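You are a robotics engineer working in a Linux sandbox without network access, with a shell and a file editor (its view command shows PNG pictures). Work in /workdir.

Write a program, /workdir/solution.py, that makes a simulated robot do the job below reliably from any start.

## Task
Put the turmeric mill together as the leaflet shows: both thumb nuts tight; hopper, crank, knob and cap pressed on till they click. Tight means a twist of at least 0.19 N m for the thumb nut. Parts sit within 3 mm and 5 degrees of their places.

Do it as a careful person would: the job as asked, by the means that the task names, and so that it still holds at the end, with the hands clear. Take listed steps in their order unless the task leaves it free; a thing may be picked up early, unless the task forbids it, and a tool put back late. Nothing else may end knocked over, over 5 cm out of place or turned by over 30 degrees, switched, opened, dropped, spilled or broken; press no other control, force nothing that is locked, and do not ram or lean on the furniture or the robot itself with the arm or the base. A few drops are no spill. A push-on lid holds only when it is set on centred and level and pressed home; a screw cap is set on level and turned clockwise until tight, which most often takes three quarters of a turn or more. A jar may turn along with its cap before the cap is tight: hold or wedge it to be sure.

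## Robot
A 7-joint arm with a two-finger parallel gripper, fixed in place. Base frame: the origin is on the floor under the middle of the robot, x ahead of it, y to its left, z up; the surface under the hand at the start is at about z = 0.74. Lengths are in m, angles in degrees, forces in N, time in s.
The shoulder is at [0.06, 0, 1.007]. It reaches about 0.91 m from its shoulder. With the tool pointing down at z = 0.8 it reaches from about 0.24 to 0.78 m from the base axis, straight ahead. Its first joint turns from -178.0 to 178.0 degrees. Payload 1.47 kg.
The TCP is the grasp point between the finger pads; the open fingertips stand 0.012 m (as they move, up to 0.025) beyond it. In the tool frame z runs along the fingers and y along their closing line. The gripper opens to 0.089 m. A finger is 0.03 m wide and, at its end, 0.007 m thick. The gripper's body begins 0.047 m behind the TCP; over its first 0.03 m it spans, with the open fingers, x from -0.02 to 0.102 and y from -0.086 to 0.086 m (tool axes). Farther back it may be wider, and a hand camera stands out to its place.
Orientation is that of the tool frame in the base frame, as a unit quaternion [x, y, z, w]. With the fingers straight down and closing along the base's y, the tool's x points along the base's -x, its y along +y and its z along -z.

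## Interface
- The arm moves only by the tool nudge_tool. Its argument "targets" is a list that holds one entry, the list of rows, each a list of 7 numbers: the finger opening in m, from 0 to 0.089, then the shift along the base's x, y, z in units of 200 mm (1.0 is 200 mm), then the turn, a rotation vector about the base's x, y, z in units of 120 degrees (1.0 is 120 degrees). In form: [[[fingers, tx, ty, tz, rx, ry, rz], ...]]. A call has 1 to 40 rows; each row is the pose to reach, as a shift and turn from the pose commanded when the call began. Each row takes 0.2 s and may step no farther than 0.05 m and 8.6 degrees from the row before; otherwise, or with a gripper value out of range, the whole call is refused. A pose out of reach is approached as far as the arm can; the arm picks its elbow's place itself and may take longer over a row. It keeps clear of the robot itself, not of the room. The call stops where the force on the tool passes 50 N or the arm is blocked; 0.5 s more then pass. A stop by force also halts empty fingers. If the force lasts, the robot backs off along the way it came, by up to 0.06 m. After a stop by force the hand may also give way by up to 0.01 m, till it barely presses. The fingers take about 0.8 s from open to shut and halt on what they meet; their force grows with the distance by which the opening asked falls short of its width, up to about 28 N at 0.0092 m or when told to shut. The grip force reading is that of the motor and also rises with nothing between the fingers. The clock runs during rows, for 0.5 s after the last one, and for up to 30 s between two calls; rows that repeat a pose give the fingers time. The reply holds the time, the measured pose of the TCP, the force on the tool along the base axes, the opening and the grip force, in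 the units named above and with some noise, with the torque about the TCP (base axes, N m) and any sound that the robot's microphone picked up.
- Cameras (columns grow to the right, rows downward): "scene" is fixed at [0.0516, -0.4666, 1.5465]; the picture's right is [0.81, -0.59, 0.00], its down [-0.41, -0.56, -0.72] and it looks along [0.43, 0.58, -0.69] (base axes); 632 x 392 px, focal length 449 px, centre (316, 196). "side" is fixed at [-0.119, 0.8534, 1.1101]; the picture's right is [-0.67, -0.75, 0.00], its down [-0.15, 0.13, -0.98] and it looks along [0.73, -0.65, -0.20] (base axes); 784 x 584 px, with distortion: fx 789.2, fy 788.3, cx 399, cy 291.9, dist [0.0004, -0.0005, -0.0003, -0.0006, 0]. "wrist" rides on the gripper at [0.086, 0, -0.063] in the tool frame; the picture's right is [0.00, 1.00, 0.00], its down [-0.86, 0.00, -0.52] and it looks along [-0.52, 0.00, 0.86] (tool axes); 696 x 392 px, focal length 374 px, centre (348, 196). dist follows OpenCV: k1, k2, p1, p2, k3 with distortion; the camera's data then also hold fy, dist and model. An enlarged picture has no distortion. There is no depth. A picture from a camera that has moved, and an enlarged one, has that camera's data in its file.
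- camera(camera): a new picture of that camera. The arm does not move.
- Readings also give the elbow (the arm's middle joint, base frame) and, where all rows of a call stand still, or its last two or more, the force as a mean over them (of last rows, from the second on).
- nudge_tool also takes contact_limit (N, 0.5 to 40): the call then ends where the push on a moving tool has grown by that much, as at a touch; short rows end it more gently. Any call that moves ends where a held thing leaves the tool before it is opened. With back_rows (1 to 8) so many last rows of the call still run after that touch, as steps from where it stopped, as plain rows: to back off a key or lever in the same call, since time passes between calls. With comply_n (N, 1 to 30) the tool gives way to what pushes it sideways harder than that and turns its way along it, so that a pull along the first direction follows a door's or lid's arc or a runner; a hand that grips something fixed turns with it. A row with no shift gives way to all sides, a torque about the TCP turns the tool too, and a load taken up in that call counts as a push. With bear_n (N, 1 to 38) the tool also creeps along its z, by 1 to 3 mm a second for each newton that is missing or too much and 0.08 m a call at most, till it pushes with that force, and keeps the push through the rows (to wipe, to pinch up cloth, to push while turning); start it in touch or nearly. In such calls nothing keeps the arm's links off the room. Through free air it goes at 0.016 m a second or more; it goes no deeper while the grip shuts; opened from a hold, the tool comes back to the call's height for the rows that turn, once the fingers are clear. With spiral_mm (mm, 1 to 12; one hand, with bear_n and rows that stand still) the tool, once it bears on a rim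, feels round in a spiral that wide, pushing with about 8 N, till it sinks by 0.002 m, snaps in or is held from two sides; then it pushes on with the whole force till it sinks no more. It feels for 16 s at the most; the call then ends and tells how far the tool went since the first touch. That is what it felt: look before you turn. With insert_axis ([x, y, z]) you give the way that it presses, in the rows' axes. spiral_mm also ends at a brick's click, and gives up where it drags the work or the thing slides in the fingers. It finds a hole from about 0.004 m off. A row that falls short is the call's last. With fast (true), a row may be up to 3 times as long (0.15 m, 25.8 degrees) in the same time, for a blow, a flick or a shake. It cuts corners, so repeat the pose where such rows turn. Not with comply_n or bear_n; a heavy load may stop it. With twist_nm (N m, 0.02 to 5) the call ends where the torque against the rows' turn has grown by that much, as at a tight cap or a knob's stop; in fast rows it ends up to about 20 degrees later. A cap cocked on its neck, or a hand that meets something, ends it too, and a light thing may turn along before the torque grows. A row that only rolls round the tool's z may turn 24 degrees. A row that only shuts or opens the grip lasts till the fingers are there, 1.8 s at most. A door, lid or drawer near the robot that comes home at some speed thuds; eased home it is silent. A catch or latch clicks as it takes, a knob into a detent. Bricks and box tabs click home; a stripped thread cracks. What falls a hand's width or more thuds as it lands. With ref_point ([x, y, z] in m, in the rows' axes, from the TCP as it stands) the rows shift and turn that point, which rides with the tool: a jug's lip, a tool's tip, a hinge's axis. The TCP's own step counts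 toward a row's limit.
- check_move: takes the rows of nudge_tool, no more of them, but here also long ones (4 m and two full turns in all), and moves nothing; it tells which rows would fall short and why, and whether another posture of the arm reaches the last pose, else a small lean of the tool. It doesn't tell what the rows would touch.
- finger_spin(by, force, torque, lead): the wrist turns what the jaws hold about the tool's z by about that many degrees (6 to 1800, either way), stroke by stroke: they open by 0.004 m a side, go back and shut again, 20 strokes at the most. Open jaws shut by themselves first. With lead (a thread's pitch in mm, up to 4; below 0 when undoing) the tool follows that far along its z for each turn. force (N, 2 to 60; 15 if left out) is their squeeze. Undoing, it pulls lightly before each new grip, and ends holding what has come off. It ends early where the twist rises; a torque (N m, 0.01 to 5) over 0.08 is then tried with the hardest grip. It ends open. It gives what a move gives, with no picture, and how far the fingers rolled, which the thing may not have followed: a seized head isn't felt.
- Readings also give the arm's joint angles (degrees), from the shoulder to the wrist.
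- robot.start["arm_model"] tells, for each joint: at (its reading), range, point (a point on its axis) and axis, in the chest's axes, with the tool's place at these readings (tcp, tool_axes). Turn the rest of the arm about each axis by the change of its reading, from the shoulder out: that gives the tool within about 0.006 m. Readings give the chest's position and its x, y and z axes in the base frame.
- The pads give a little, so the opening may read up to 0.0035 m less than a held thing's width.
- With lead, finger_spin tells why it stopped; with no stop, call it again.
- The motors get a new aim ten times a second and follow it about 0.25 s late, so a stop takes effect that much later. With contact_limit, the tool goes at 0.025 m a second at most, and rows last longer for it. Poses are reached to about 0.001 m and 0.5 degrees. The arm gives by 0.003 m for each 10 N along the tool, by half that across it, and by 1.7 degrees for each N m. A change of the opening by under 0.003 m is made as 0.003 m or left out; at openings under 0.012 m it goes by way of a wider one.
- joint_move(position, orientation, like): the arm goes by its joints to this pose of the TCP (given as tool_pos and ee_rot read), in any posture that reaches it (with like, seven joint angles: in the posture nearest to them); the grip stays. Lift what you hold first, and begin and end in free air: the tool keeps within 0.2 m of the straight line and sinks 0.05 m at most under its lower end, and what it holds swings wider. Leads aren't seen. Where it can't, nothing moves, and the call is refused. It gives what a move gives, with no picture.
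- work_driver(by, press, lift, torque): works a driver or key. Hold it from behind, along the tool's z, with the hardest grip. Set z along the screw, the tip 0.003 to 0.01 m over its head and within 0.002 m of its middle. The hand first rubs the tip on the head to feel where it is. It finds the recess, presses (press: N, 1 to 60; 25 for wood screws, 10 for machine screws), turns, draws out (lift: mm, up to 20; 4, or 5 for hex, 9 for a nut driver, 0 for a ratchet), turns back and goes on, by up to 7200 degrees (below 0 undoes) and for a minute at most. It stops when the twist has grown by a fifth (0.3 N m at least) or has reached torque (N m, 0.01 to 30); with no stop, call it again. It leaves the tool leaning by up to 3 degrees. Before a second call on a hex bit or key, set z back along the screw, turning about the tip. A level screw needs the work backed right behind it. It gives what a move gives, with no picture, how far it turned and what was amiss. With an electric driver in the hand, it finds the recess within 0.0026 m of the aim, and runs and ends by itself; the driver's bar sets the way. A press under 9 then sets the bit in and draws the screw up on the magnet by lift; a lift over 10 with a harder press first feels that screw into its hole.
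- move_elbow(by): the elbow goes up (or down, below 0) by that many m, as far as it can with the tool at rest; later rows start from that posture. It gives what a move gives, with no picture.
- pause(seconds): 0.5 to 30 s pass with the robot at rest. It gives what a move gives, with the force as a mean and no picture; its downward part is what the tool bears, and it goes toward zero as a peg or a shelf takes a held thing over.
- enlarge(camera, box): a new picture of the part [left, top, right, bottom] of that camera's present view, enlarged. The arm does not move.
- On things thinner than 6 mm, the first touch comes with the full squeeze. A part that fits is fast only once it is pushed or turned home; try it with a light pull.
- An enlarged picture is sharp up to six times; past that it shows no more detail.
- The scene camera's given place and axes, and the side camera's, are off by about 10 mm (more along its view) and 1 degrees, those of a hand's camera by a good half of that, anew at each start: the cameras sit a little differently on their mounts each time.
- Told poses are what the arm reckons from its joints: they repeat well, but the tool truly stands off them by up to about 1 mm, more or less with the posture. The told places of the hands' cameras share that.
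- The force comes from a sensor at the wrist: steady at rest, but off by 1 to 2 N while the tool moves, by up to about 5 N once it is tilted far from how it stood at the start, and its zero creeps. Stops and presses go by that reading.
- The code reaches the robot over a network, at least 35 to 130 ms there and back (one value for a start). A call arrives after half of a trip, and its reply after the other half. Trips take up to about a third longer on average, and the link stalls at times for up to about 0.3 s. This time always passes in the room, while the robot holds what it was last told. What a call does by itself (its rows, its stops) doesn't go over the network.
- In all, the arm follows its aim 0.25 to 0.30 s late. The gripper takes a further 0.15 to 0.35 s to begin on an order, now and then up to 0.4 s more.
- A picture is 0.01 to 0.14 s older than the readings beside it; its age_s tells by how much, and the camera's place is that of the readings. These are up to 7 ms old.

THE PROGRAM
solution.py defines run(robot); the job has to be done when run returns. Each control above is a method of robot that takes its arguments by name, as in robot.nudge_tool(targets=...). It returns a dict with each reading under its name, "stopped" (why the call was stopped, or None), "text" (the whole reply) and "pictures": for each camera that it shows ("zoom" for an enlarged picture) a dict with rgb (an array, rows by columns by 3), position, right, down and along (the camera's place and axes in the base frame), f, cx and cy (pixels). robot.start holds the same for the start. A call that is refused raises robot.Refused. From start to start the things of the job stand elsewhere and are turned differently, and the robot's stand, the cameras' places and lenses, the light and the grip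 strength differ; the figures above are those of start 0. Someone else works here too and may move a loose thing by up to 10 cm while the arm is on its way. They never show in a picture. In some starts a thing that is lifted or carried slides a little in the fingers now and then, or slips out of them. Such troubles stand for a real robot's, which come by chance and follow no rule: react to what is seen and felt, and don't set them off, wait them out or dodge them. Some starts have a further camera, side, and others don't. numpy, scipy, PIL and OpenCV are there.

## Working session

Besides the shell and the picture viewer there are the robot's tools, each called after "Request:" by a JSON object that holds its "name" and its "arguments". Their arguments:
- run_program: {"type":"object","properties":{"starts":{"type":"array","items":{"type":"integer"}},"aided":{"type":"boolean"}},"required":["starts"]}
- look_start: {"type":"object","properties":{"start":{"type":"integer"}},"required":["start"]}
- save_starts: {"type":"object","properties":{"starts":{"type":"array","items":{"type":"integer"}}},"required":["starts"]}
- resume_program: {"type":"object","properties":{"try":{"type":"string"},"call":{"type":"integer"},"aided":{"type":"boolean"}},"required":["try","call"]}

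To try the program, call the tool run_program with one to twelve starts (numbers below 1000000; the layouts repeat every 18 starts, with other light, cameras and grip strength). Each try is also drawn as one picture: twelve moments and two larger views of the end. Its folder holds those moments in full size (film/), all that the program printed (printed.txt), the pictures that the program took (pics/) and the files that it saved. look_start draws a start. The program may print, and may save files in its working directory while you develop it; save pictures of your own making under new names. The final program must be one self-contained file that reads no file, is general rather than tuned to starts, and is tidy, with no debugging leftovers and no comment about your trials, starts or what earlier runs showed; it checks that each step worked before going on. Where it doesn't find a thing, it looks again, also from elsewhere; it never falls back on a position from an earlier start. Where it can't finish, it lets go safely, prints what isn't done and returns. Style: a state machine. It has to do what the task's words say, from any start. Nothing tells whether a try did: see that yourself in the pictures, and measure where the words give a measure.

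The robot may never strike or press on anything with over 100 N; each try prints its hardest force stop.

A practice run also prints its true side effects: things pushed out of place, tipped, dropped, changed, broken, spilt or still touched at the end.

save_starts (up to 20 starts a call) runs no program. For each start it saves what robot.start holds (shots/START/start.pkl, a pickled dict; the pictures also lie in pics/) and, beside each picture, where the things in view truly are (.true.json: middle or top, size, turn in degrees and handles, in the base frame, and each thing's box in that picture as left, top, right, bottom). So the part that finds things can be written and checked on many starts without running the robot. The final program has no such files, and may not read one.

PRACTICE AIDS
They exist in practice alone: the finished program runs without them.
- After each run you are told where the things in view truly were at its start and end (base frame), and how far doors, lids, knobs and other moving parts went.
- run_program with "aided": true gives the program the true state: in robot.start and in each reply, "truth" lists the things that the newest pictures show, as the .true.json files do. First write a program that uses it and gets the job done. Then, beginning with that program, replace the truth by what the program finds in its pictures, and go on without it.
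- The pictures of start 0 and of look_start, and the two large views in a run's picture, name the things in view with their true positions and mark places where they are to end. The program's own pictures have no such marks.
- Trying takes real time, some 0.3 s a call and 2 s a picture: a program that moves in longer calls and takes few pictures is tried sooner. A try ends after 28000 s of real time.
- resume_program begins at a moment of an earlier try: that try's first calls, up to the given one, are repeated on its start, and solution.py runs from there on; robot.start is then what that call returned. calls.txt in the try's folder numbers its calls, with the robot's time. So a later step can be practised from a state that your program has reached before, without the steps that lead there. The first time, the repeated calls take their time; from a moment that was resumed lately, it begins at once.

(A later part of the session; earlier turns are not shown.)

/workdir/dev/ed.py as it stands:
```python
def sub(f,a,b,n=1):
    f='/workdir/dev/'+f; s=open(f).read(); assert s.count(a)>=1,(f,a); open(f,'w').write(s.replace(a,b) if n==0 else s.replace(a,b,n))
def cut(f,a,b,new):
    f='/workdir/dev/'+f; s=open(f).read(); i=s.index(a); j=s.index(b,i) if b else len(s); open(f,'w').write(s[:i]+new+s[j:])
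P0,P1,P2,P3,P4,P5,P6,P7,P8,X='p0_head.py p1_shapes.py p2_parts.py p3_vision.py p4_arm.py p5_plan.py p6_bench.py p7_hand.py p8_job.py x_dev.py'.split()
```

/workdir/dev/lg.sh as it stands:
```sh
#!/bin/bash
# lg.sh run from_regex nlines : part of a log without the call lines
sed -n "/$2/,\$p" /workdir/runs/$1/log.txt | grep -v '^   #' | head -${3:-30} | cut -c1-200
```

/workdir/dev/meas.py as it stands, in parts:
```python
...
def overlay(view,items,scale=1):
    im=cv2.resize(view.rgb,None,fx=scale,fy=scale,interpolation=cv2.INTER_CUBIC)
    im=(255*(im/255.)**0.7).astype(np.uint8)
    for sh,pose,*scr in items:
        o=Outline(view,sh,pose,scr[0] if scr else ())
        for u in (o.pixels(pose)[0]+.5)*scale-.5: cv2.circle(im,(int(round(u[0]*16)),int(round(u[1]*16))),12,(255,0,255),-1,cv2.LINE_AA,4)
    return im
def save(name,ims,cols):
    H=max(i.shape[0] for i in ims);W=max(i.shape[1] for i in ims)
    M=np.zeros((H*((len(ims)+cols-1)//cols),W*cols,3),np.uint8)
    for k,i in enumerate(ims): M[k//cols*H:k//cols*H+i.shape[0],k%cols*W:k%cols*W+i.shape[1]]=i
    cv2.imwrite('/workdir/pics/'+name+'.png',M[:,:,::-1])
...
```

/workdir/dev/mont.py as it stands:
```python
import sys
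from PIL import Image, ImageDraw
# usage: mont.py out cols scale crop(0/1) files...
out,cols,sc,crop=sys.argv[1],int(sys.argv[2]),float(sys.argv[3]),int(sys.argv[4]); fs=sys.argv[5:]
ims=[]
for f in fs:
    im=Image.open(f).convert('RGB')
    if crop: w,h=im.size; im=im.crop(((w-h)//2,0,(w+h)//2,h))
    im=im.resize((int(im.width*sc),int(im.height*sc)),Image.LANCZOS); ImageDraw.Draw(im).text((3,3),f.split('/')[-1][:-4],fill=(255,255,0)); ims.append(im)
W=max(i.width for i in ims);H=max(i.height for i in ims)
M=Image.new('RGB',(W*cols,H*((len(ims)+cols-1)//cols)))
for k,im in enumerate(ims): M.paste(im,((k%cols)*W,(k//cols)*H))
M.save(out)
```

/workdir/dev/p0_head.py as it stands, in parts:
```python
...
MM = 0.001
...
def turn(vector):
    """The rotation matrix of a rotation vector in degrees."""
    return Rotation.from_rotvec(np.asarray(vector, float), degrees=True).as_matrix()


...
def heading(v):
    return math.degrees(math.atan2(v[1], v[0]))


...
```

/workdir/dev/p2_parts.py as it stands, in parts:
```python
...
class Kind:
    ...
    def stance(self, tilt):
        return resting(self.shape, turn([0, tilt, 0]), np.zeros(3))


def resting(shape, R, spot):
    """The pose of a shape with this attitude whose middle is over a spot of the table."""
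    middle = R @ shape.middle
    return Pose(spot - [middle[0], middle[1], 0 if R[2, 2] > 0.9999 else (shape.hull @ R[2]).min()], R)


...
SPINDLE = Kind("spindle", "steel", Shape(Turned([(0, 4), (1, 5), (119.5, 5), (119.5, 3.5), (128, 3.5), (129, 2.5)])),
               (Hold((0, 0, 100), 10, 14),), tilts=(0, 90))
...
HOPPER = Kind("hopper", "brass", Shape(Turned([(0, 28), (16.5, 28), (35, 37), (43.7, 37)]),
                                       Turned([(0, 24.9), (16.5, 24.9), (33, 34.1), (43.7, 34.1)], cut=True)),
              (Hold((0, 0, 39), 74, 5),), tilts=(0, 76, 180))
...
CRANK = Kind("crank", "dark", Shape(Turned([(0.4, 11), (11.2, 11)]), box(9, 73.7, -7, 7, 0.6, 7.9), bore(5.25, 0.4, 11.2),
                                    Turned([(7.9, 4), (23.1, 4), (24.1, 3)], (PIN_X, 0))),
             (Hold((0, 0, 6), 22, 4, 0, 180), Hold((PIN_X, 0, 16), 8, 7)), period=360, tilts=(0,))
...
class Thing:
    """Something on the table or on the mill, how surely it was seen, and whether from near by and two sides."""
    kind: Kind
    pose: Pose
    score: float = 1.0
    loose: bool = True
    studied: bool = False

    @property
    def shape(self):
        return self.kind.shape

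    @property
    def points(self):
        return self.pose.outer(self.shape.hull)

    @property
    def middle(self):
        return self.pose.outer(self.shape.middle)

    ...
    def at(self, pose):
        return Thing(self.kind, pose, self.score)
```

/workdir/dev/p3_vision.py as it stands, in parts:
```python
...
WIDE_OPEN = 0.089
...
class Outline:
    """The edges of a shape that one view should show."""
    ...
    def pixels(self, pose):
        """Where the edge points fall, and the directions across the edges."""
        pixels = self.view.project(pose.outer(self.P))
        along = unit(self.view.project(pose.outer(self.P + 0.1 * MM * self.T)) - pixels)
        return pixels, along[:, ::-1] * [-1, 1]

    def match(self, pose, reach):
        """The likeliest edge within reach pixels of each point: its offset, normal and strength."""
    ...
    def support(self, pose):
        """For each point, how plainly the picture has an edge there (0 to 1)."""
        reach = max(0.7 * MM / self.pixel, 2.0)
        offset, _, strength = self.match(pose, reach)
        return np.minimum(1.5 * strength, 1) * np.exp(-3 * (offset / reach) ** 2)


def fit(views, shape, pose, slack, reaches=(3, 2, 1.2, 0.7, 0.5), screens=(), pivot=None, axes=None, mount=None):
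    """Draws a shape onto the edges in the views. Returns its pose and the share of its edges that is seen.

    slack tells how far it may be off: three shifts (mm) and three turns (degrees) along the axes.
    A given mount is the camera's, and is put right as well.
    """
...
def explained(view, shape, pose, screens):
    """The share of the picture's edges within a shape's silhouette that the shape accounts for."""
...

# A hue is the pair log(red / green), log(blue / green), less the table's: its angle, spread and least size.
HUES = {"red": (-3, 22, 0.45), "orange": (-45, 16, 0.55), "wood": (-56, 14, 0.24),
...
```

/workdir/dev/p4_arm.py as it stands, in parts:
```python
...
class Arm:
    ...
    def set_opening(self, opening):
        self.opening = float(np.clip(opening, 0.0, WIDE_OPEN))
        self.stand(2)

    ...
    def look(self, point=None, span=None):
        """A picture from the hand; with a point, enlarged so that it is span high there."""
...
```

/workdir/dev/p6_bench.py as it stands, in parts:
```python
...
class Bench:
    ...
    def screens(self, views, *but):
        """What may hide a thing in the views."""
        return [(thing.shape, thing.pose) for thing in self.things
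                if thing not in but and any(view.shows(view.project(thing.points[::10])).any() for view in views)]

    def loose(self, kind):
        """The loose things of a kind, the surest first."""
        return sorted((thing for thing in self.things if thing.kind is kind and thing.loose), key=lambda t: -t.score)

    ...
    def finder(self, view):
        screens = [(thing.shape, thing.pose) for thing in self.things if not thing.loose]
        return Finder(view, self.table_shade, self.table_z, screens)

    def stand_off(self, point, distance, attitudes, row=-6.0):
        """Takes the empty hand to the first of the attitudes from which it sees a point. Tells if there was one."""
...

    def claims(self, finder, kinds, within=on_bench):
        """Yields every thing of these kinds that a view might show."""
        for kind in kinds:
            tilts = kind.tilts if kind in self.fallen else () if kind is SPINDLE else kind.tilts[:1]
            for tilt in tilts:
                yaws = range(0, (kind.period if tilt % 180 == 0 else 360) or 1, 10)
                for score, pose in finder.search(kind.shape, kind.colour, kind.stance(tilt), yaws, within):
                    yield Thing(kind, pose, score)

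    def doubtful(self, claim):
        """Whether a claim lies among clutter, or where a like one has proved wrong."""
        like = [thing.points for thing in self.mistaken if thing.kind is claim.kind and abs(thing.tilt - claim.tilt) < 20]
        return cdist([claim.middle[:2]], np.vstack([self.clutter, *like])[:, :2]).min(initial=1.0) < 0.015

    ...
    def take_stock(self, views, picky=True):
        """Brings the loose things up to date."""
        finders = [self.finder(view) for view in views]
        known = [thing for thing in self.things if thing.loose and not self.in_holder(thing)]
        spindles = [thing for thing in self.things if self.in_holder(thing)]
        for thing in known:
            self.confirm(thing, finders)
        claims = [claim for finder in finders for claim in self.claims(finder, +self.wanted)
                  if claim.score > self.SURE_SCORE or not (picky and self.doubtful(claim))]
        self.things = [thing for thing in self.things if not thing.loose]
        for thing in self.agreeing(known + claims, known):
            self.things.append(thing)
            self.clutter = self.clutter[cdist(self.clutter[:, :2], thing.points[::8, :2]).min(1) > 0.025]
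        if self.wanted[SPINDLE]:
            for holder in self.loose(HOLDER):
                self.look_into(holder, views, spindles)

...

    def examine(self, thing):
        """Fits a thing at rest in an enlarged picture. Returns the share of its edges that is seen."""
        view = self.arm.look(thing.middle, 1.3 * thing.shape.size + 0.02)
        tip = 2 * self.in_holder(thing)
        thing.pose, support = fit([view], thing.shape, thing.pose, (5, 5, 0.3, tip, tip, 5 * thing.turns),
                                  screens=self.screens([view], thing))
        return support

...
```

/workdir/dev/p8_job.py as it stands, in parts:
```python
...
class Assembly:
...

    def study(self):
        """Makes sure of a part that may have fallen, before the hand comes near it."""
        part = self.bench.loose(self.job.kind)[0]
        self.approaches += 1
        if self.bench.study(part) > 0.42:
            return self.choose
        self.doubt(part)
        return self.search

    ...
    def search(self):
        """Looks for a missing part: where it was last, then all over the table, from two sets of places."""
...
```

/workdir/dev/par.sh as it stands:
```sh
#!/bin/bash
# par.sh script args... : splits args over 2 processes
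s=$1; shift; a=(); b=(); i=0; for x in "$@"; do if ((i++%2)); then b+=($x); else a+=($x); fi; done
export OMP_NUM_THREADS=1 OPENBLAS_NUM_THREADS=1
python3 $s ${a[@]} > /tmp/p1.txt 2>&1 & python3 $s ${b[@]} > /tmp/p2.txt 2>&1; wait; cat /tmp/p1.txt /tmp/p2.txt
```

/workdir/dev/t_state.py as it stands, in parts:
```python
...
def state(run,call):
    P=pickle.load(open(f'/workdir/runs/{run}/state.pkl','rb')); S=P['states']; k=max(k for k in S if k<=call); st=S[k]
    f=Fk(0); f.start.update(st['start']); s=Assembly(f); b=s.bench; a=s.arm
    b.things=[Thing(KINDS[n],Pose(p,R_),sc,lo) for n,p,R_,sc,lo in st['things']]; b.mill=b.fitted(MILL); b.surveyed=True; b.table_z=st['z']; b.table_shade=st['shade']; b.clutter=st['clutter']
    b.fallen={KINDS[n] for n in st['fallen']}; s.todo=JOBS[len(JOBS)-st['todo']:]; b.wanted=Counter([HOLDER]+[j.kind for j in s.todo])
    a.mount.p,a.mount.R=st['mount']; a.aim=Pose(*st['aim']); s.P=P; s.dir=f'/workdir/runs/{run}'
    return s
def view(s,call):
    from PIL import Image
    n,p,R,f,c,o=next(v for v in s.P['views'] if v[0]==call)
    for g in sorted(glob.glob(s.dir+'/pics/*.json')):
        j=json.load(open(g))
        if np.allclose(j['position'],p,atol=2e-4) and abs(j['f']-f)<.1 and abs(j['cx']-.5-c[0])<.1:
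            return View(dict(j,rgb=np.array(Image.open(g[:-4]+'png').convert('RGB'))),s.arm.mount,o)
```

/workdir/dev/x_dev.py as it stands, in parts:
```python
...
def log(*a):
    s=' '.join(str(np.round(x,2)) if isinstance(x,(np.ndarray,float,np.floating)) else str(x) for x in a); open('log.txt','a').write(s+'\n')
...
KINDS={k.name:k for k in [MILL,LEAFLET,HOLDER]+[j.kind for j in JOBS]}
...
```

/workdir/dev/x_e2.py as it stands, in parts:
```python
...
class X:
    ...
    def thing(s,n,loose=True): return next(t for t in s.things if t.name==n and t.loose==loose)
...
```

View /tmp/m.png

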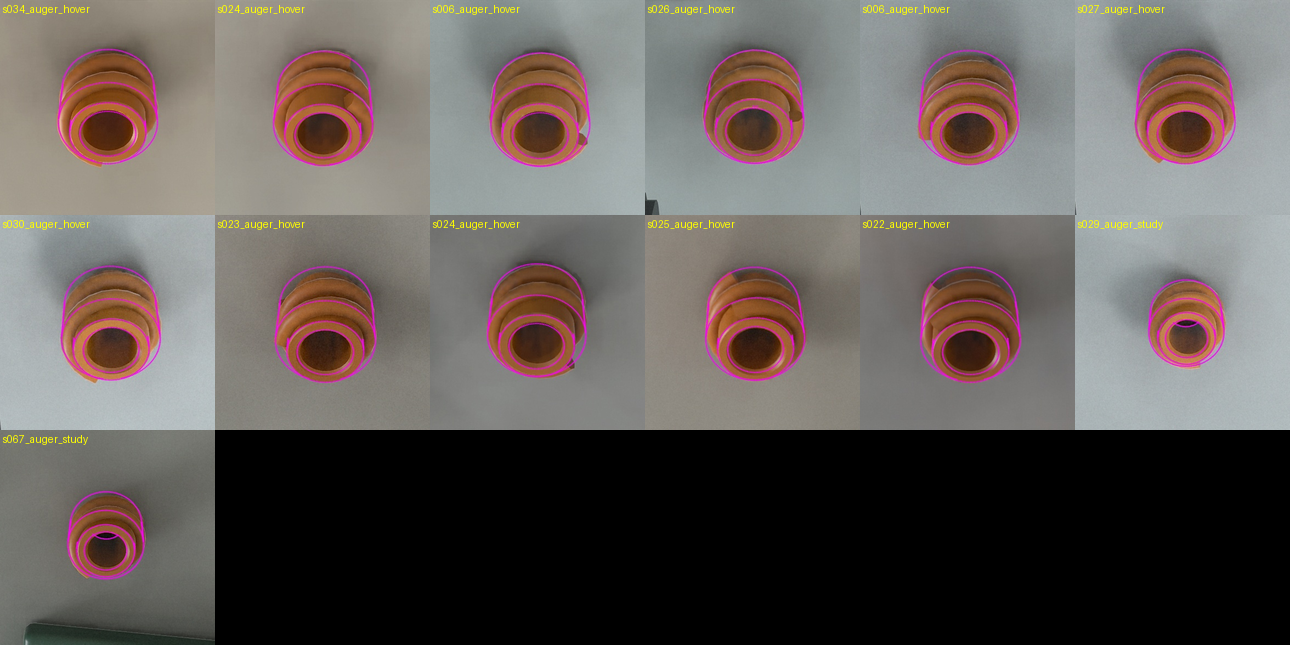

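```bash
cd /workdir && cat > dev/t_study.py <<'E'
exec(open('/workdir/dev/t_state.py').read())
import re
def firm(view,shape,pose,screens):
    o=Outline(view,shape,pose,screens)
    reach=max(0.7*MM/o.pixel,2.0); offset,across,strength=o.match(pose,reach)
    px=o.pixels(pose)[0]; step=np.linalg.norm(np.gradient(px,axis=0),axis=1)+1e-6
    slant=np.abs(np.gradient(offset))/np.minimum(step,5)
    return (o.support(pose)*np.exp(-(slant/.25)**2))
def cases(run):
    for l in open(f'/workdir/runs/{run}/log.txt'):
        m=re.match(r'  study (.*) #(\d+) (\[.*\]) tilt (\d+) -> (\d+)',l)
        if m: yield m[1],int(m[2]),np.array(eval(m[3]))
for run in sys.argv[1:]:
    seen=[]
    for name,call,mid in cases(run):
        if any(n==name and np.linalg.norm(mid-m)<.006 for n,m in seen) or name=='spindle': continue
        seen.append((name,mid))
        s=state(run,call); b=s.bench; kind=KINDS[name]
        calls=[v[0] for v in s.P['views'] if v[0]<=call][-2:]; views=[view(s,c) for c in calls]
        b.things=[t for t in b.things if np.linalg.norm(t.middle-mid)>.01]; b.fallen.add(kind); screens=b.screens(views); shape=kind.shape
        best={}
        for f in map(b.finder,views):
            for c in b.claims(f,[kind],lambda p:math.dist(p,mid)<.7*shape.size+.01):
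                pose,sup=fit(views,shape,c.pose,(5,5,.3,0,0,8*c.turns),(4,3,2,1.2,.7,.5),screens)
                ex=np.mean([explained(v,shape,pose,screens) for v in views]); fi=np.concatenate([firm(v,shape,pose,screens) for v in views]).mean()
                t=round(c.tilt); best[t]=max(best.get(t,(0,)),(round(fi*ex,2),round(sup,2),round(ex,2),round(fi,2)))
        print(run[-7:],name,call,'  '.join(f'T{t}:'+'/'.join(str(float(x)) for x in v) for t,v in best.items()),flush=True)
E
time dev/par.sh dev/t_study.py 031_start17 031_start5 031_start15 031_start0 031_start9 028_start0 028_start15 028_start17
```

```text
start17 ring burr 61 T0:0.05/0.27/0.43/0.12  T90:0.81/0.9/0.95/0.86
start17 ring burr 100 T0:0.04/0.26/0.38/0.11  T90:0.77/0.86/0.95/0.81
start17 scoop 204 T0:0.28/0.67/0.45/0.62  T90:0.09/0.39/0.29/0.3  T180:0.18/0.72/0.26/0.67
start17 spacer 334 T0:0.73/0.9/0.89/0.82  T90:0.09/0.52/0.39/0.22
start17 auger 400 T0:0.14/0.5/0.75/0.19  T90:0.15/0.64/0.36/0.43
start17 auger 426 T0:0.13/0.47/0.76/0.18  T90:0.15/0.6/0.4/0.37
start15 ring burr 62 T0:0.79/0.86/0.96/0.83  T90:0.03/0.21/0.32/0.11
start15 ring burr 99 T0:0.04/0.18/0.46/0.08  T90:0.75/0.82/0.97/0.77
start15 ring burr 128 T0:0.71/0.79/0.95/0.75  T90:0.03/0.21/0.29/0.11
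start15 scoop 173 T0:0.16/0.43/0.46/0.34  T90:0.05/0.31/0.28/0.17  T180:0.08/0.42/0.25/0.33
start15 spacer 243 T0:0.09/0.33/0.77/0.11  T90:0.48/0.78/0.78/0.62
start15 spacer 281 
start15 cone burr 322 T0:0.06/0.29/0.48/0.12  T99:0.33/0.71/0.63/0.53  T180:0.03/0.26/0.38/0.08
_start9 ring burr 62 T0:0.04/0.18/0.49/0.09  T90:0.78/0.83/0.98/0.79
_start9 ring burr 77 T0:0.04/0.19/0.47/0.09  T90:0.87/0.93/0.98/0.89
_start9 ring burr 103 T0:0.82/0.88/0.97/0.85  T90:0.05/0.26/0.31/0.18
_start9 cone burr 225 T0:0.49/0.76/0.82/0.6  T99:0.03/0.26/0.38/0.08  T180:0.03/0.21/0.38/0.09
_start9 hopper 304 T0:0.02/0.1/0.6/0.04  T76:0.32/0.53/0.7/0.47  T180:0.01/0.07/0.5/0.03
_start9 hopper 335 T0:0.53/0.64/0.88/0.6  T76:0.03/0.17/0.4/0.07  T180:0.04/0.16/0.47/0.09
start15 fineness ring 325 T0:0.58/0.78/0.88/0.66  T90:0.03/0.2/0.38/0.09
_start5 ring burr 54 
_start5 ring burr 65 T0:0.8/0.88/0.96/0.84  T90:0.04/0.22/0.36/0.1
_start5 scoop 140 T0:0.12/0.4/0.42/0.29  T90:0.05/0.29/0.31/0.18  T180:0.07/0.34/0.27/0.25
_start5 spacer 361 T0:0.71/0.86/0.91/0.78  T90:0.07/0.46/0.38/0.2
_start5 auger 426 T0:0.31/0.61/0.69/0.45  T90:0.06/0.41/0.41/0.15
_start5 hopper 471 T0:0.05/0.19/0.54/0.09  T76:0.27/0.51/0.6/0.44  T180:0.04/0.18/0.48/0.09
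_start5 bridge 546 T0:0.56/0.65/0.94/0.59
_start5 bush 596 T0:0.13/0.44/0.47/0.27  T67:0.09/0.37/0.5/0.17  T90:0.06/0.35/0.43/0.14  T180:0.62/0.78/0.92/0.68
_start5 bush 623 T0:0.07/0.32/0.46/0.15  T67:0.48/0.78/0.72/0.67  T90:0.06/0.3/0.44/0.14  T180:0.1/0.36/0.67/0.15
_start5 bush 647 T0:0.06/0.28/0.4/0.15  T67:0.39/0.68/0.69/0.56  T90:0.1/0.37/0.56/0.18  T180:0.12/0.38/0.67/0.18
_start5 bush 671 T0:0.76/0.86/0.97/0.79  T67:0.09/0.33/0.5/0.18  T90:0.09/0.38/0.53/0.17  T180:0.14/0.31/0.75/0.18
_start5 bush 693 T0:0.12/0.45/0.47/0.27  T67:0.09/0.39/0.5/0.17  T90:0.06/0.34/0.43/0.14  T180:0.61/0.76/0.91/0.68
_start5 bush 716 T0:0.05/0.33/0.38/0.13  T67:0.09/0.39/0.48/0.18  T90:0.34/0.65/0.68/0.5  T180:0.08/0.36/0.63/0.13
_start5 fineness ring 824 T0:0.51/0.74/0.81/0.63  T90:0.04/0.21/0.37/0.1
_start0 ring burr 59 T0:0.72/0.83/0.93/0.77  T90:0.03/0.18/0.28/0.1
_start0 scoop 137 T0:0.3/0.7/0.46/0.65  T90:0.05/0.32/0.31/0.17  T180:0.17/0.59/0.33/0.52
_start0 cone burr 226 T0:0.08/0.29/0.58/0.14  T99:0.54/0.75/0.89/0.6  T180:0.02/0.18/0.36/0.07
_start0 scoop 88 T0:0.28/0.69/0.45/0.63  T90:0.07/0.29/0.32/0.21  T180:0.17/0.57/0.33/0.5
_start0 scoop 111 T0:0.31/0.68/0.49/0.63  T90:0.06/0.28/0.33/0.17  T180:0.17/0.61/0.31/0.55
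_start0 cone burr 198 T0:0.51/0.78/0.82/0.62  T99:0.03/0.26/0.41/0.08  T180:0.03/0.2/0.37/0.08
_start0 hopper 262 T0:0.02/0.1/0.54/0.04  T76:0.24/0.42/0.71/0.33  T180:0.03/0.13/0.52/0.06
_start0 hopper 315 T0:0.02/0.11/0.46/0.05  T76:0.26/0.5/0.61/0.42  T180:0.03/0.13/0.57/0.05
_start0 fineness ring 507 T0:0.55/0.77/0.85/0.65  T90:0.03/0.19/0.35/0.1
start17 auger 194 T0:0.29/0.61/0.68/0.43  T90:0.08/0.45/0.41/0.19
real	0m40.884s
user	0m53.663s
sys	0m1.264s
```

```bash
cd /workdir && dev/lg.sh 031_start17 'recover.*DROPPED.* 37[0-9]\.' 16; cat > /tmp/a.py <<'E'
exec(open('/workdir/dev/t_state.py').read())
s=state('031_start9',345); b=s.bench; b.fallen.add(HOPPER); b.things=[t for t in b.things if t.kind is not HOPPER]
ims=[]
for c in [v[0] for v in s.P['views'] if v[0]>347][:4]:
    v=view(s,c); f=b.finder(v); C=list(b.claims(f,[HOPPER])); print(c,[(round(t.tilt),t.middle.round(3).tolist(),round(t.score,2)) for t in C if t.score>.05], [round(t.score,2) for t in b.loose(CRANK)])
    ims.append(overlay(v,[(t.shape,t.pose) for t in C if t.score>.2]))
save('t',ims,2)
E
python3 /tmp/a.py
```

```text
!! recover the arm was stopped on its way (DROPPED the held thing left) #238 377.4 [-33.   57.1 109.9]
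  search spindle #240 t 380.2
  stock + spindle(0.93,0.07,T90)0.33 -  s030
  study spindle #260 [0.929, 0.066, 0.746] tilt 90 -> 90 0.27 s031
  search  #260 t 416.0
  stock + spindle(0.72,0.08)0.61 spindle(0.55,0.33)0.39 -  s032
  study spindle #290 [0.715, 0.077, 0.805] tilt 0 -> 0 0.59 s033
== pick spindle #290 t 459.7 [0.715, 0.077, 0.741] tilt 0 lean 0 cost 0.44 seat
  found [-0.05 -0.03  0.  ] [0. 0. 0.] 0.67 s034
  lower_in spindle #299 t 475.3
  route 2 24 z 167 cpu 0.12
  inhand [ 0.22 -0.03  0.  ] [ 0.  0. -0.] 0.76 [  0.    0.2 109.9] s035
  sight [-0.38  0.06 95.95] [0.74] s036
  measure spindle 1 [-0.68  0.2   0.  ] [ 0.  -0.1  0. ] 0.79 s037
== pick spacer #310 t 490.8 [0.389, 0.166, 0.741] tilt 0 lean 0 cost 0.93 seat
  stock +  - spindle(0.55,0.33)0.39 s038
351 [(0, [0.46, -0.066, 0.762], 0.32), (76, [0.461, -0.072, 0.772], 0.31), (180, [0.458, -0.068, 0.762], 0.23)] [0.77]
354 [(0, [0.46, -0.066, 0.762], 0.33), (76, [0.459, -0.069, 0.772], 0.26), (180, [0.462, -0.064, 0.762], 0.27)] [0.77]
357 [(0, [0.459, -0.065, 0.762], 0.28), (76, [0.46, -0.06, 0.772], 0.28), (180, [0.462, -0.065, 0.762], 0.22)] [0.77]
361 [(0, [0.457, -0.06, 0.762], np.float64(0.22)), (0, [0.46, -0.056, 0.762], np.float64(0.26)), (76, [0.46, -0.043, 0.772], np.float64(0.3)), (76, [0.454, -0.05, 0.772], np.float64(0.27)), (180, [0.453, -0.056, 0.762], np.float64(0.17)), (180, [0.452, -0.051, 0.762], np.float64(0.14))] [0.77]
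```

View /workdir/pics/t.png

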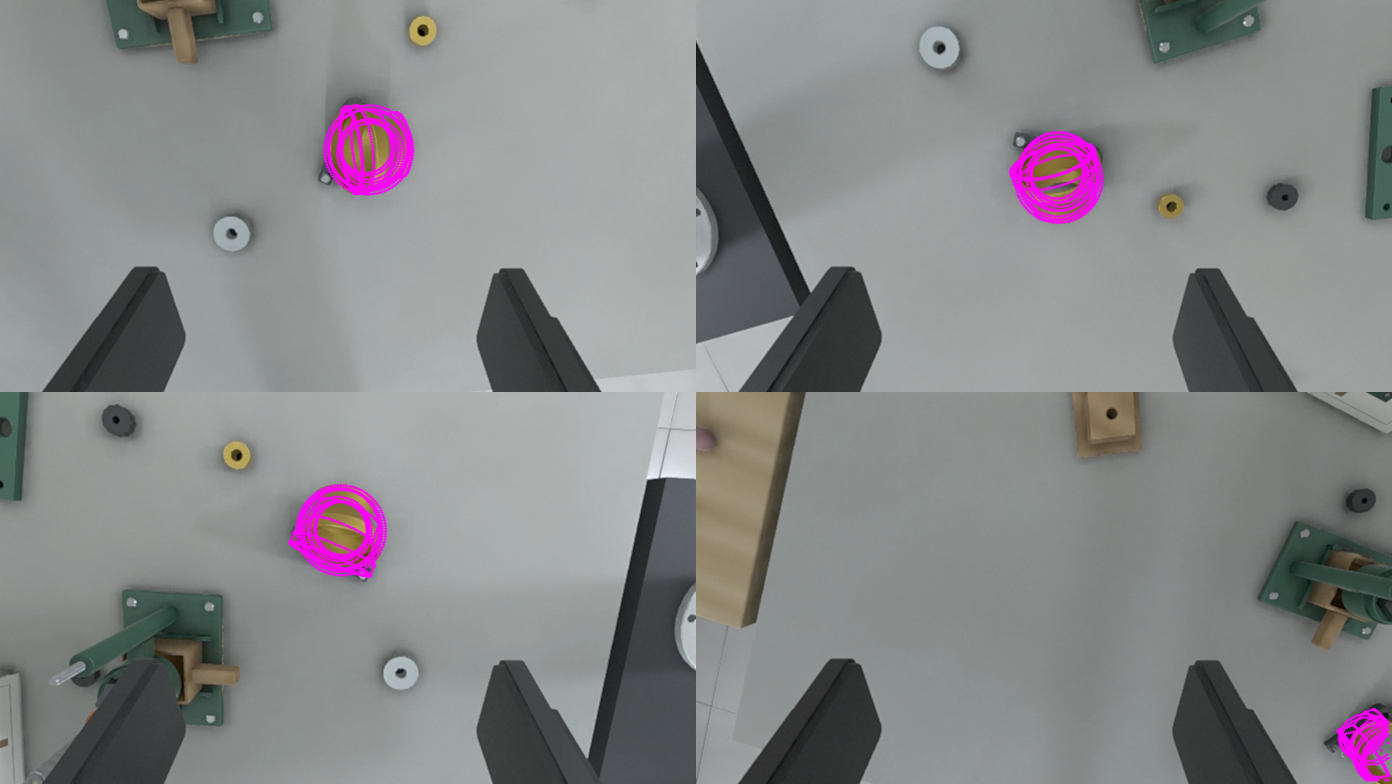

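```bash
cd /workdir && python3 - <<'E'
exec(open('/workdir/dev/ed.py').read())
# vision
sub(P3,'''        return np.minimum(1.5 * strength, 1) * np.exp(-3 * (offset / reach) ** 2)
''','''        return np.minimum(1.5 * strength, 1) * np.exp(-3 * (offset / reach) ** 2)

    def firmness(self, pose):
        """The support without that of edges which merely cross the outline."""
        offset = self.match(pose, max(0.7 * MM / self.pixel, 2.0))[0]
        step = np.linalg.norm(np.gradient(self.pixels(pose)[0], axis=0), axis=1)
        return self.support(pose) * np.exp(-(4 * np.gradient(offset) / np.clip(step, 1, 5)) ** 2)
''')
sub(P3,'''# A hue is the pair''','''def likeness(views, shape, pose, screens):
    """How well a shape and close pictures of a thing agree, both ways round (0 to 1)."""
    outlines = [Outline(view, shape, pose, screens) for view in views]
    if min(len(outline.P) for outline in outlines) < 12:
        return 0.0
    firmness = np.concatenate([outline.firmness(pose) for outline in outlines]).mean()
    return float(firmness * np.mean([explained(view, shape, pose, screens) for view in views]) ** 0.5)


# A hue is the pair''')
cut(P6,"    def claims(self","    def doubtful",'''    def claims(self, finder, kind, tilts, within=on_bench):
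        """Yields every thing of a kind that a view might show with one of these tilts."""
        for tilt in tilts:
            yaws = range(0, (kind.period if tilt % 180 == 0 else 360) or 1, 10)
            for score, pose in finder.search(kind.shape, kind.colour, kind.stance(tilt), yaws, within):
                yield Thing(kind, pose, score)

    def tilts(self, kind):
        """The tilts with which a kind may rest on the bare table."""
        return kind.tilts if kind in self.fallen else () if kind is SPINDLE else kind.tilts[:1]

''')
cut(P6,"    def study(self","    def examine",'''    def close_views(self, thing):
        """Enlarged pictures of a thing on the table, from two sides."""
        outward, views = heading(thing.middle - self.arm.kinematics.shoulder) - 180, []
        self.arm.set_opening(WIDE_OPEN)
        for side in (45, -45, 135, -135, 0):
            attitudes = [(outward + side, lean) for lean in (0, 15, 30, 45)]
            if len(views) < 2 and self.stand_off(thing.middle, 0.17 + 1.2 * thing.shape.size, attitudes):
                view = self.arm.look(thing.middle, 1.5 * thing.shape.size + 0.03)
                if Outline(view, thing.shape, thing.pose, self.screens([view], thing)).share > 0.5:
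                    views.append(view)
        return views

    def likeliest(self, thing, views, tilts, free):
        """The best fit of a thing near its place, resting on the table or else free: its likeness and pose."""
        screens, fits = self.screens(views, thing), [(0.0, thing.pose)]
        for finder in map(self.finder, views):
            for claim in (thing, *self.claims(finder, thing.kind, tilts,
                                              lambda spot: math.dist(spot, thing.middle) < 0.7 * thing.shape.size + 0.01)):
                slack = (5, 5, 4, 6, 6, 8) if free else (5, 5, 0.3, 0, 0, 8 * claim.turns)
                pose = fit(views, thing.shape, claim.pose, slack, (6, 4, 3, 3, 2, 1.2, 0.7, 0.5), screens)[0]
                fits.append((likeness(views, thing.shape, pose, screens), pose))
        return max(fits, key=lambda result: result[0])

    def study(self, thing):
        """Settles how a fallen part rests: on the table, or leaning on something. Tells whether it is there at all."""
        views = self.close_views(thing)
        merit, thing.pose = self.likeliest(thing, views, thing.kind.tilts, False)
        if merit < 0.55 and len(views) > 1:
            free, pose = self.likeliest(thing, views, range(0, max(thing.kind.tilts) + 41, 20), True)
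            if free > merit + 0.1:
                merit, thing.pose, thing.leaning = free, pose, True
        thing.score, thing.studied = max(merit, 0.45), True
        return merit > 0.2

''')
sub(P6,"for claim in self.claims(finder, +self.wanted)\n","for kind in +self.wanted\n                  for claim in self.claims(finder, kind, self.tilts(kind))\n")
sub(P2,"    studied: bool = False\n","    studied: bool = False\n    leaning: bool = False\n")
E
cat > dev/t_study.py <<'E'
exec(open('/workdir/dev/t_state.py').read())
import re
def cases(run):
    for l in open(f'/workdir/runs/{run}/log.txt'):
        m=re.match(r'  study (.*) #(\d+) (\[.*\]) tilt (\d+) -> (\d+)',l)
        if m: yield m[1],int(m[2]),np.array(eval(m[3])),int(m[5])
for run in sys.argv[1:]:
    seen=[]
    for name,call,mid,tilt in cases(run):
        if any(n==name and np.linalg.norm(mid-m)<.004 for n,m in seen): continue
        seen.append((name,mid)); t0=time.time()
        s=state(run,call); b=s.bench; kind=KINDS[name]
        calls=[v[0] for v in s.P['views'] if v[0]<=call][-2:]; views=[view(s,c) for c in calls]
        b.things=[t for t in b.things if t.kind is not kind or np.linalg.norm(t.middle-mid)>.05]
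        th=Thing(kind,resting(kind.shape,turn([0,tilt,0]),np.r_[mid[:2],b.table_z]))
        m,p=b.likeliest(th,views,kind.tilts,False); th.pose=p; t1=time.time()
        f,q=b.likeliest(th,views,range(0,max(kind.tilts)+41,20),True)
        print(run[-7:],name,call,'T%d %.2f | free T%d %.2f low %.1f'%(round(th.tilt),m,round(th.at(q).tilt),f,(th.at(q).points[:,2].min()-b.table_z)/MM),'%.0f+%.0fs'%(t1-t0,time.time()-t1),flush=True)
E
time dev/par.sh dev/t_study.py 031_start17 031_start5 031_start15 031_start0 031_start9 028_start0 031_start3 028_start15 028_start17
```

```text
start17 ring burr 61 T90 0.84 | free T90 0.84 low -0.9 2+6s
start17 ring burr 100 T90 0.80 | free T90 0.82 low -1.2 1+5s
start17 scoop 204 T0 0.42 | free T1 0.44 low -0.9 6+14s
start17 spindle 260 T90 0.00 | free T90 0.00 low 0.0 0+0s
start17 spindle 290 T0 0.45 | free T0 0.47 low 0.7 2+5s
start17 spacer 334 T0 0.77 | free T0 0.79 low -0.5 1+5s
start17 auger 400 T90 0.27 | free T90 0.28 low -1.4 1+4s
start17 auger 426 T90 0.25 | free T90 0.28 low -1.9 1+4s
start17 auger 652 T90 0.23 | free T90 0.29 low -2.3 1+4s
start15 ring burr 62 T0 0.81 | free T0 0.81 low -0.4 1+3s
start15 ring burr 99 T90 0.77 | free T90 0.77 low -0.5 1+4s
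start15 ring burr 128 T0 0.73 | free T0 0.76 low -0.5 1+3s
start15 scoop 173 T0 0.25 | free T8 0.51 low 1.0 4+22s
start15 spacer 243 T90 0.56 | free T93 0.55 low -1.4 3+4s
start15 spacer 281 T0 0.00 | free T0 0.00 low 0.3 1+1s
start15 cone burr 322 T99 0.42 | free T100 0.48 low -1.4 2+8s
_start9 ring burr 62 T90 0.79 | free T90 0.82 low -0.9 1+3s
_start9 ring burr 77 T90 0.88 | free T90 0.88 low -0.3 3+8s
_start9 ring burr 103 T0 0.84 | free T0 0.85 low -1.1 1+5s
_start9 cone burr 225 T0 0.55 | free T1 0.58 low -0.9 2+5s
_start9 hopper 304 T76 0.40 | free T74 0.46 low -1.1 2+8s
_start9 hopper 335 T0 0.56 | free T0 0.57 low -0.6 1+6s
_start3 spindle 105 T90 0.27 | free T98 0.29 low 2.4 1+3s
_start3 spindle 141 T90 0.26 | free T90 0.28 low -2.2 1+4s
_start3 spindle 255 T90 0.27 | free T89 0.33 low 1.9 1+4s
_start3 spindle 416 T0 0.29 | free T1 0.36 low -0.5 1+3s
_start3 spindle 427 T90 0.26 | free T21 0.39 low 0.4 1+3s
_start3 spindle 463 T90 0.47 | free T89 0.47 low 0.6 1+2s
_start3 spindle 474 T90 0.29 | free T89 0.29 low -1.8 1+2s
_start3 spindle 485 T90 0.29 | free T89 0.29 low -1.4 1+3s
_start3 spindle 499 T90 0.34 | free T89 0.35 low -9.6 1+3s
_start3 spindle 513 T90 0.29 | free T80 0.36 low -1.8 1+3s
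_start3 spindle 565 T90 0.25 | free T102 0.29 low -1.2 1+3s
_start3 spindle 612 T90 0.27 | free T100 0.32 low 0.1 1+3s
start17 auger 194 T0 0.36 | free T1 0.38 low -1.3 1+4s
_start5 ring burr 54 T0 0.00 | free T0 0.00 low -0.2 0+1s
_start5 ring burr 65 T0 0.82 | free T0 0.82 low -0.3 2+3s
_start5 scoop 140 T0 0.19 | free T9 0.41 low 1.1 7+17s
_start5 spacer 361 T0 0.74 | free T1 0.78 low -0.5 1+8s
_start5 auger 426 T0 0.37 | free T1 0.38 low -0.8 1+4s
_start5 hopper 471 T76 0.35 | free T75 0.47 low -0.7 1+7s
_start5 bridge 546 T0 0.58 | free T3 0.71 low -1.8 1+1s
_start5 bush 596 T180 0.65 | free T179 0.69 low -0.6 2+6s
_start5 bush 623 T67 0.57 | free T69 0.68 low -1.3 2+5s
_start5 bush 647 T67 0.47 | free T69 0.56 low -1.4 2+5s
_start5 bush 671 T0 0.78 | free T2 0.79 low -0.6 2+6s
_start5 bush 693 T180 0.65 | free T178 0.68 low -0.4 2+9s
_start5 bush 716 T90 0.42 | free T89 0.47 low -1.7 4+8s
_start5 fineness ring 824 T0 0.57 | free T1 0.57 low -0.5 2+5s
_start5 fineness ring 850 T0 0.59 | free T0 0.59 low -0.3 1+4s
_start0 ring burr 59 T0 0.76 | free T0 0.78 low -1.0 1+3s
_start0 scoop 137 T0 0.44 | free T1 0.45 low -0.1 5+15s
_start0 cone burr 226 T99 0.58 | free T100 0.65 low -1.8 1+5s
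_start0 scoop 88 T0 0.42 | free T1 0.46 low -1.0 3+12s
_start0 scoop 111 T0 0.44 | free T1 0.48 low 0.0 3+17s
_start0 cone burr 198 T0 0.57 | free T1 0.59 low -1.1 2+5s
_start0 hopper 262 T76 0.29 | free T74 0.53 low -2.4 2+8s
_start0 hopper 315 T76 0.34 | free T75 0.41 low 0.2 1+6s
_start0 fineness ring 507 T0 0.60 | free T0 0.61 low -0.5 1+3s
start15 fineness ring 325 T0 0.62 | free T0 0.62 low 0.1 1+3s
real	3m39.843s
user	5m54.113s
sys	0m1.991s
```

```bash
cd /workdir; sed -n 1,22p runs/031_start5/log.txt | cut -c1-170 | grep -v '^  stock +.*scoop.*hopper'; dev/lg.sh 031_start15 'study spacer #243' 14; python3 dev/mont.py /tmp/m.png 3 0.62 0 runs/031_start5/s00[2-4]*.jpg runs/031_start5/s*scoop_study.jpg runs/031_start15/s*scoop_study.jpg runs/031_start15/s*spacer_study.jpg
```

```text
  survey  #0 t 0.0
mount [ 1.14 -1.67 14.18] [-0.13 -0.24 -0.26] mill [618.53  24.54 740.61] -89.98 0.68
  stock + cap(0.69,-0.26)0.97 bush(0.51,0.06)0.86 ring burr(0.44,0.01)0.86 knob(0.64,-0.35,T90)0.83 thumb nut(0.71,-0.01)0.83 spindle h(0.55,0.32)0.83 thumb nut(0.70,0.15
clutter 2027 near 1850 leaflet [(array([0.755, 0.316, 0.743]), 0.77)]
== pick ring burr #37 t 44.4 [0.435, 0.007, 0.741] tilt 0 lean 0 cost 0.99 seat
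  found [ 0.21 -0.06  0.23] [0.  0.  0.1] 0.92 s002
   #44 nudge_ 5 t 69.2 [  17.4 -182.8   23.7] F [ 0.2  0.  -0.2] w 52.0  
!! recover what the fingers met is not as wide as the ring burr #46 72.2 [  17.4 -182.8   23.7]
  study ring burr #54 [0.436, 0.007, 0.758] tilt 0 -> 0 0.0 s003
  search  #54 t 82.1
  stock + ring burr(0.44,0.09)0.84 -  s004
  study ring burr #65 [0.441, 0.09, 0.757] tilt 0 -> 0 0.88 s005
== pick ring burr #65 t 95.5 [0.441, 0.09, 0.74] tilt 0 lean 0 cost 0.86 seat
  found [0.2  0.21 0.38] [ 0.  0. -0.] 0.94 s006
   #72 nudge_ 5 t 104.9 [ -65.7 -177.    24.2] F [-0.2  0.  -0.5] w 52.0  
  lower_in ring burr #74 t 107.8
  route 39 16 z 173 cpu 1.09
  inhand [-0.23 -0.14 -0.  ] [-0. -0.  0.] 0.89 [  0.1  -0.2 101.6] s007
  sight [-0.38  0.19 88.12] [0.71] s008
   #79 nudge_ 6 t 116.4 [-0.5  0.3 66.7] F [-0.1 -0.4 -1.8] w 36.1  
  measure ring burr 1 [0.22 0.02 0.  ] [-0. -0.  1.] 0.9 s009
== pick bush #85 t 122.8 [0.507, 0.061, 0.741] tilt 0 lean 0 cost 0.65 [0.43 0.1  0.74]
  study spacer #243 [0.653, 0.291, 0.748] tilt 90 -> 90 0.78 s033
== pick spacer #243 t 384.3 [0.648, 0.287, 0.748] tilt 90 lean 0 cost 4.71 [0.54 0.34 0.75]
  found [-0.05 -0.04  0.  ] [-0.   0.   0.3] 0.82 s034
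  set_down spacer #253 t 400.9
  route 1 11 z 83 cpu 0.03
  inhand [-0.29 -0.   -0.  ] [-0.  0.  0.] 0.87 [-165.7 -129.2   22.8] s035
== pick spacer #258 t 408.8 [0.537, 0.341, 0.748] tilt 90 lean -35 cost 4.15 [0.54 0.35 0.74]
  stock + spacer(0.54,0.08)0.62 -  s036
  found [-0.43 -0.47 -0.49] [ 0.   0.  -1.8] 0.83 s037
  set_down spacer #268 t 423.2
  route 1 22 z 89 cpu 0.06
  inhand [ 0.37  0.04 -0.26] [-0.   0.1 -0. ] 0.89 [-172.6 -129.2   15. ] s038
  study spacer #281 [0.543, 0.081, 0.746] tilt 0 -> 0 0.0 s039
  search  #281 t 442.0
```

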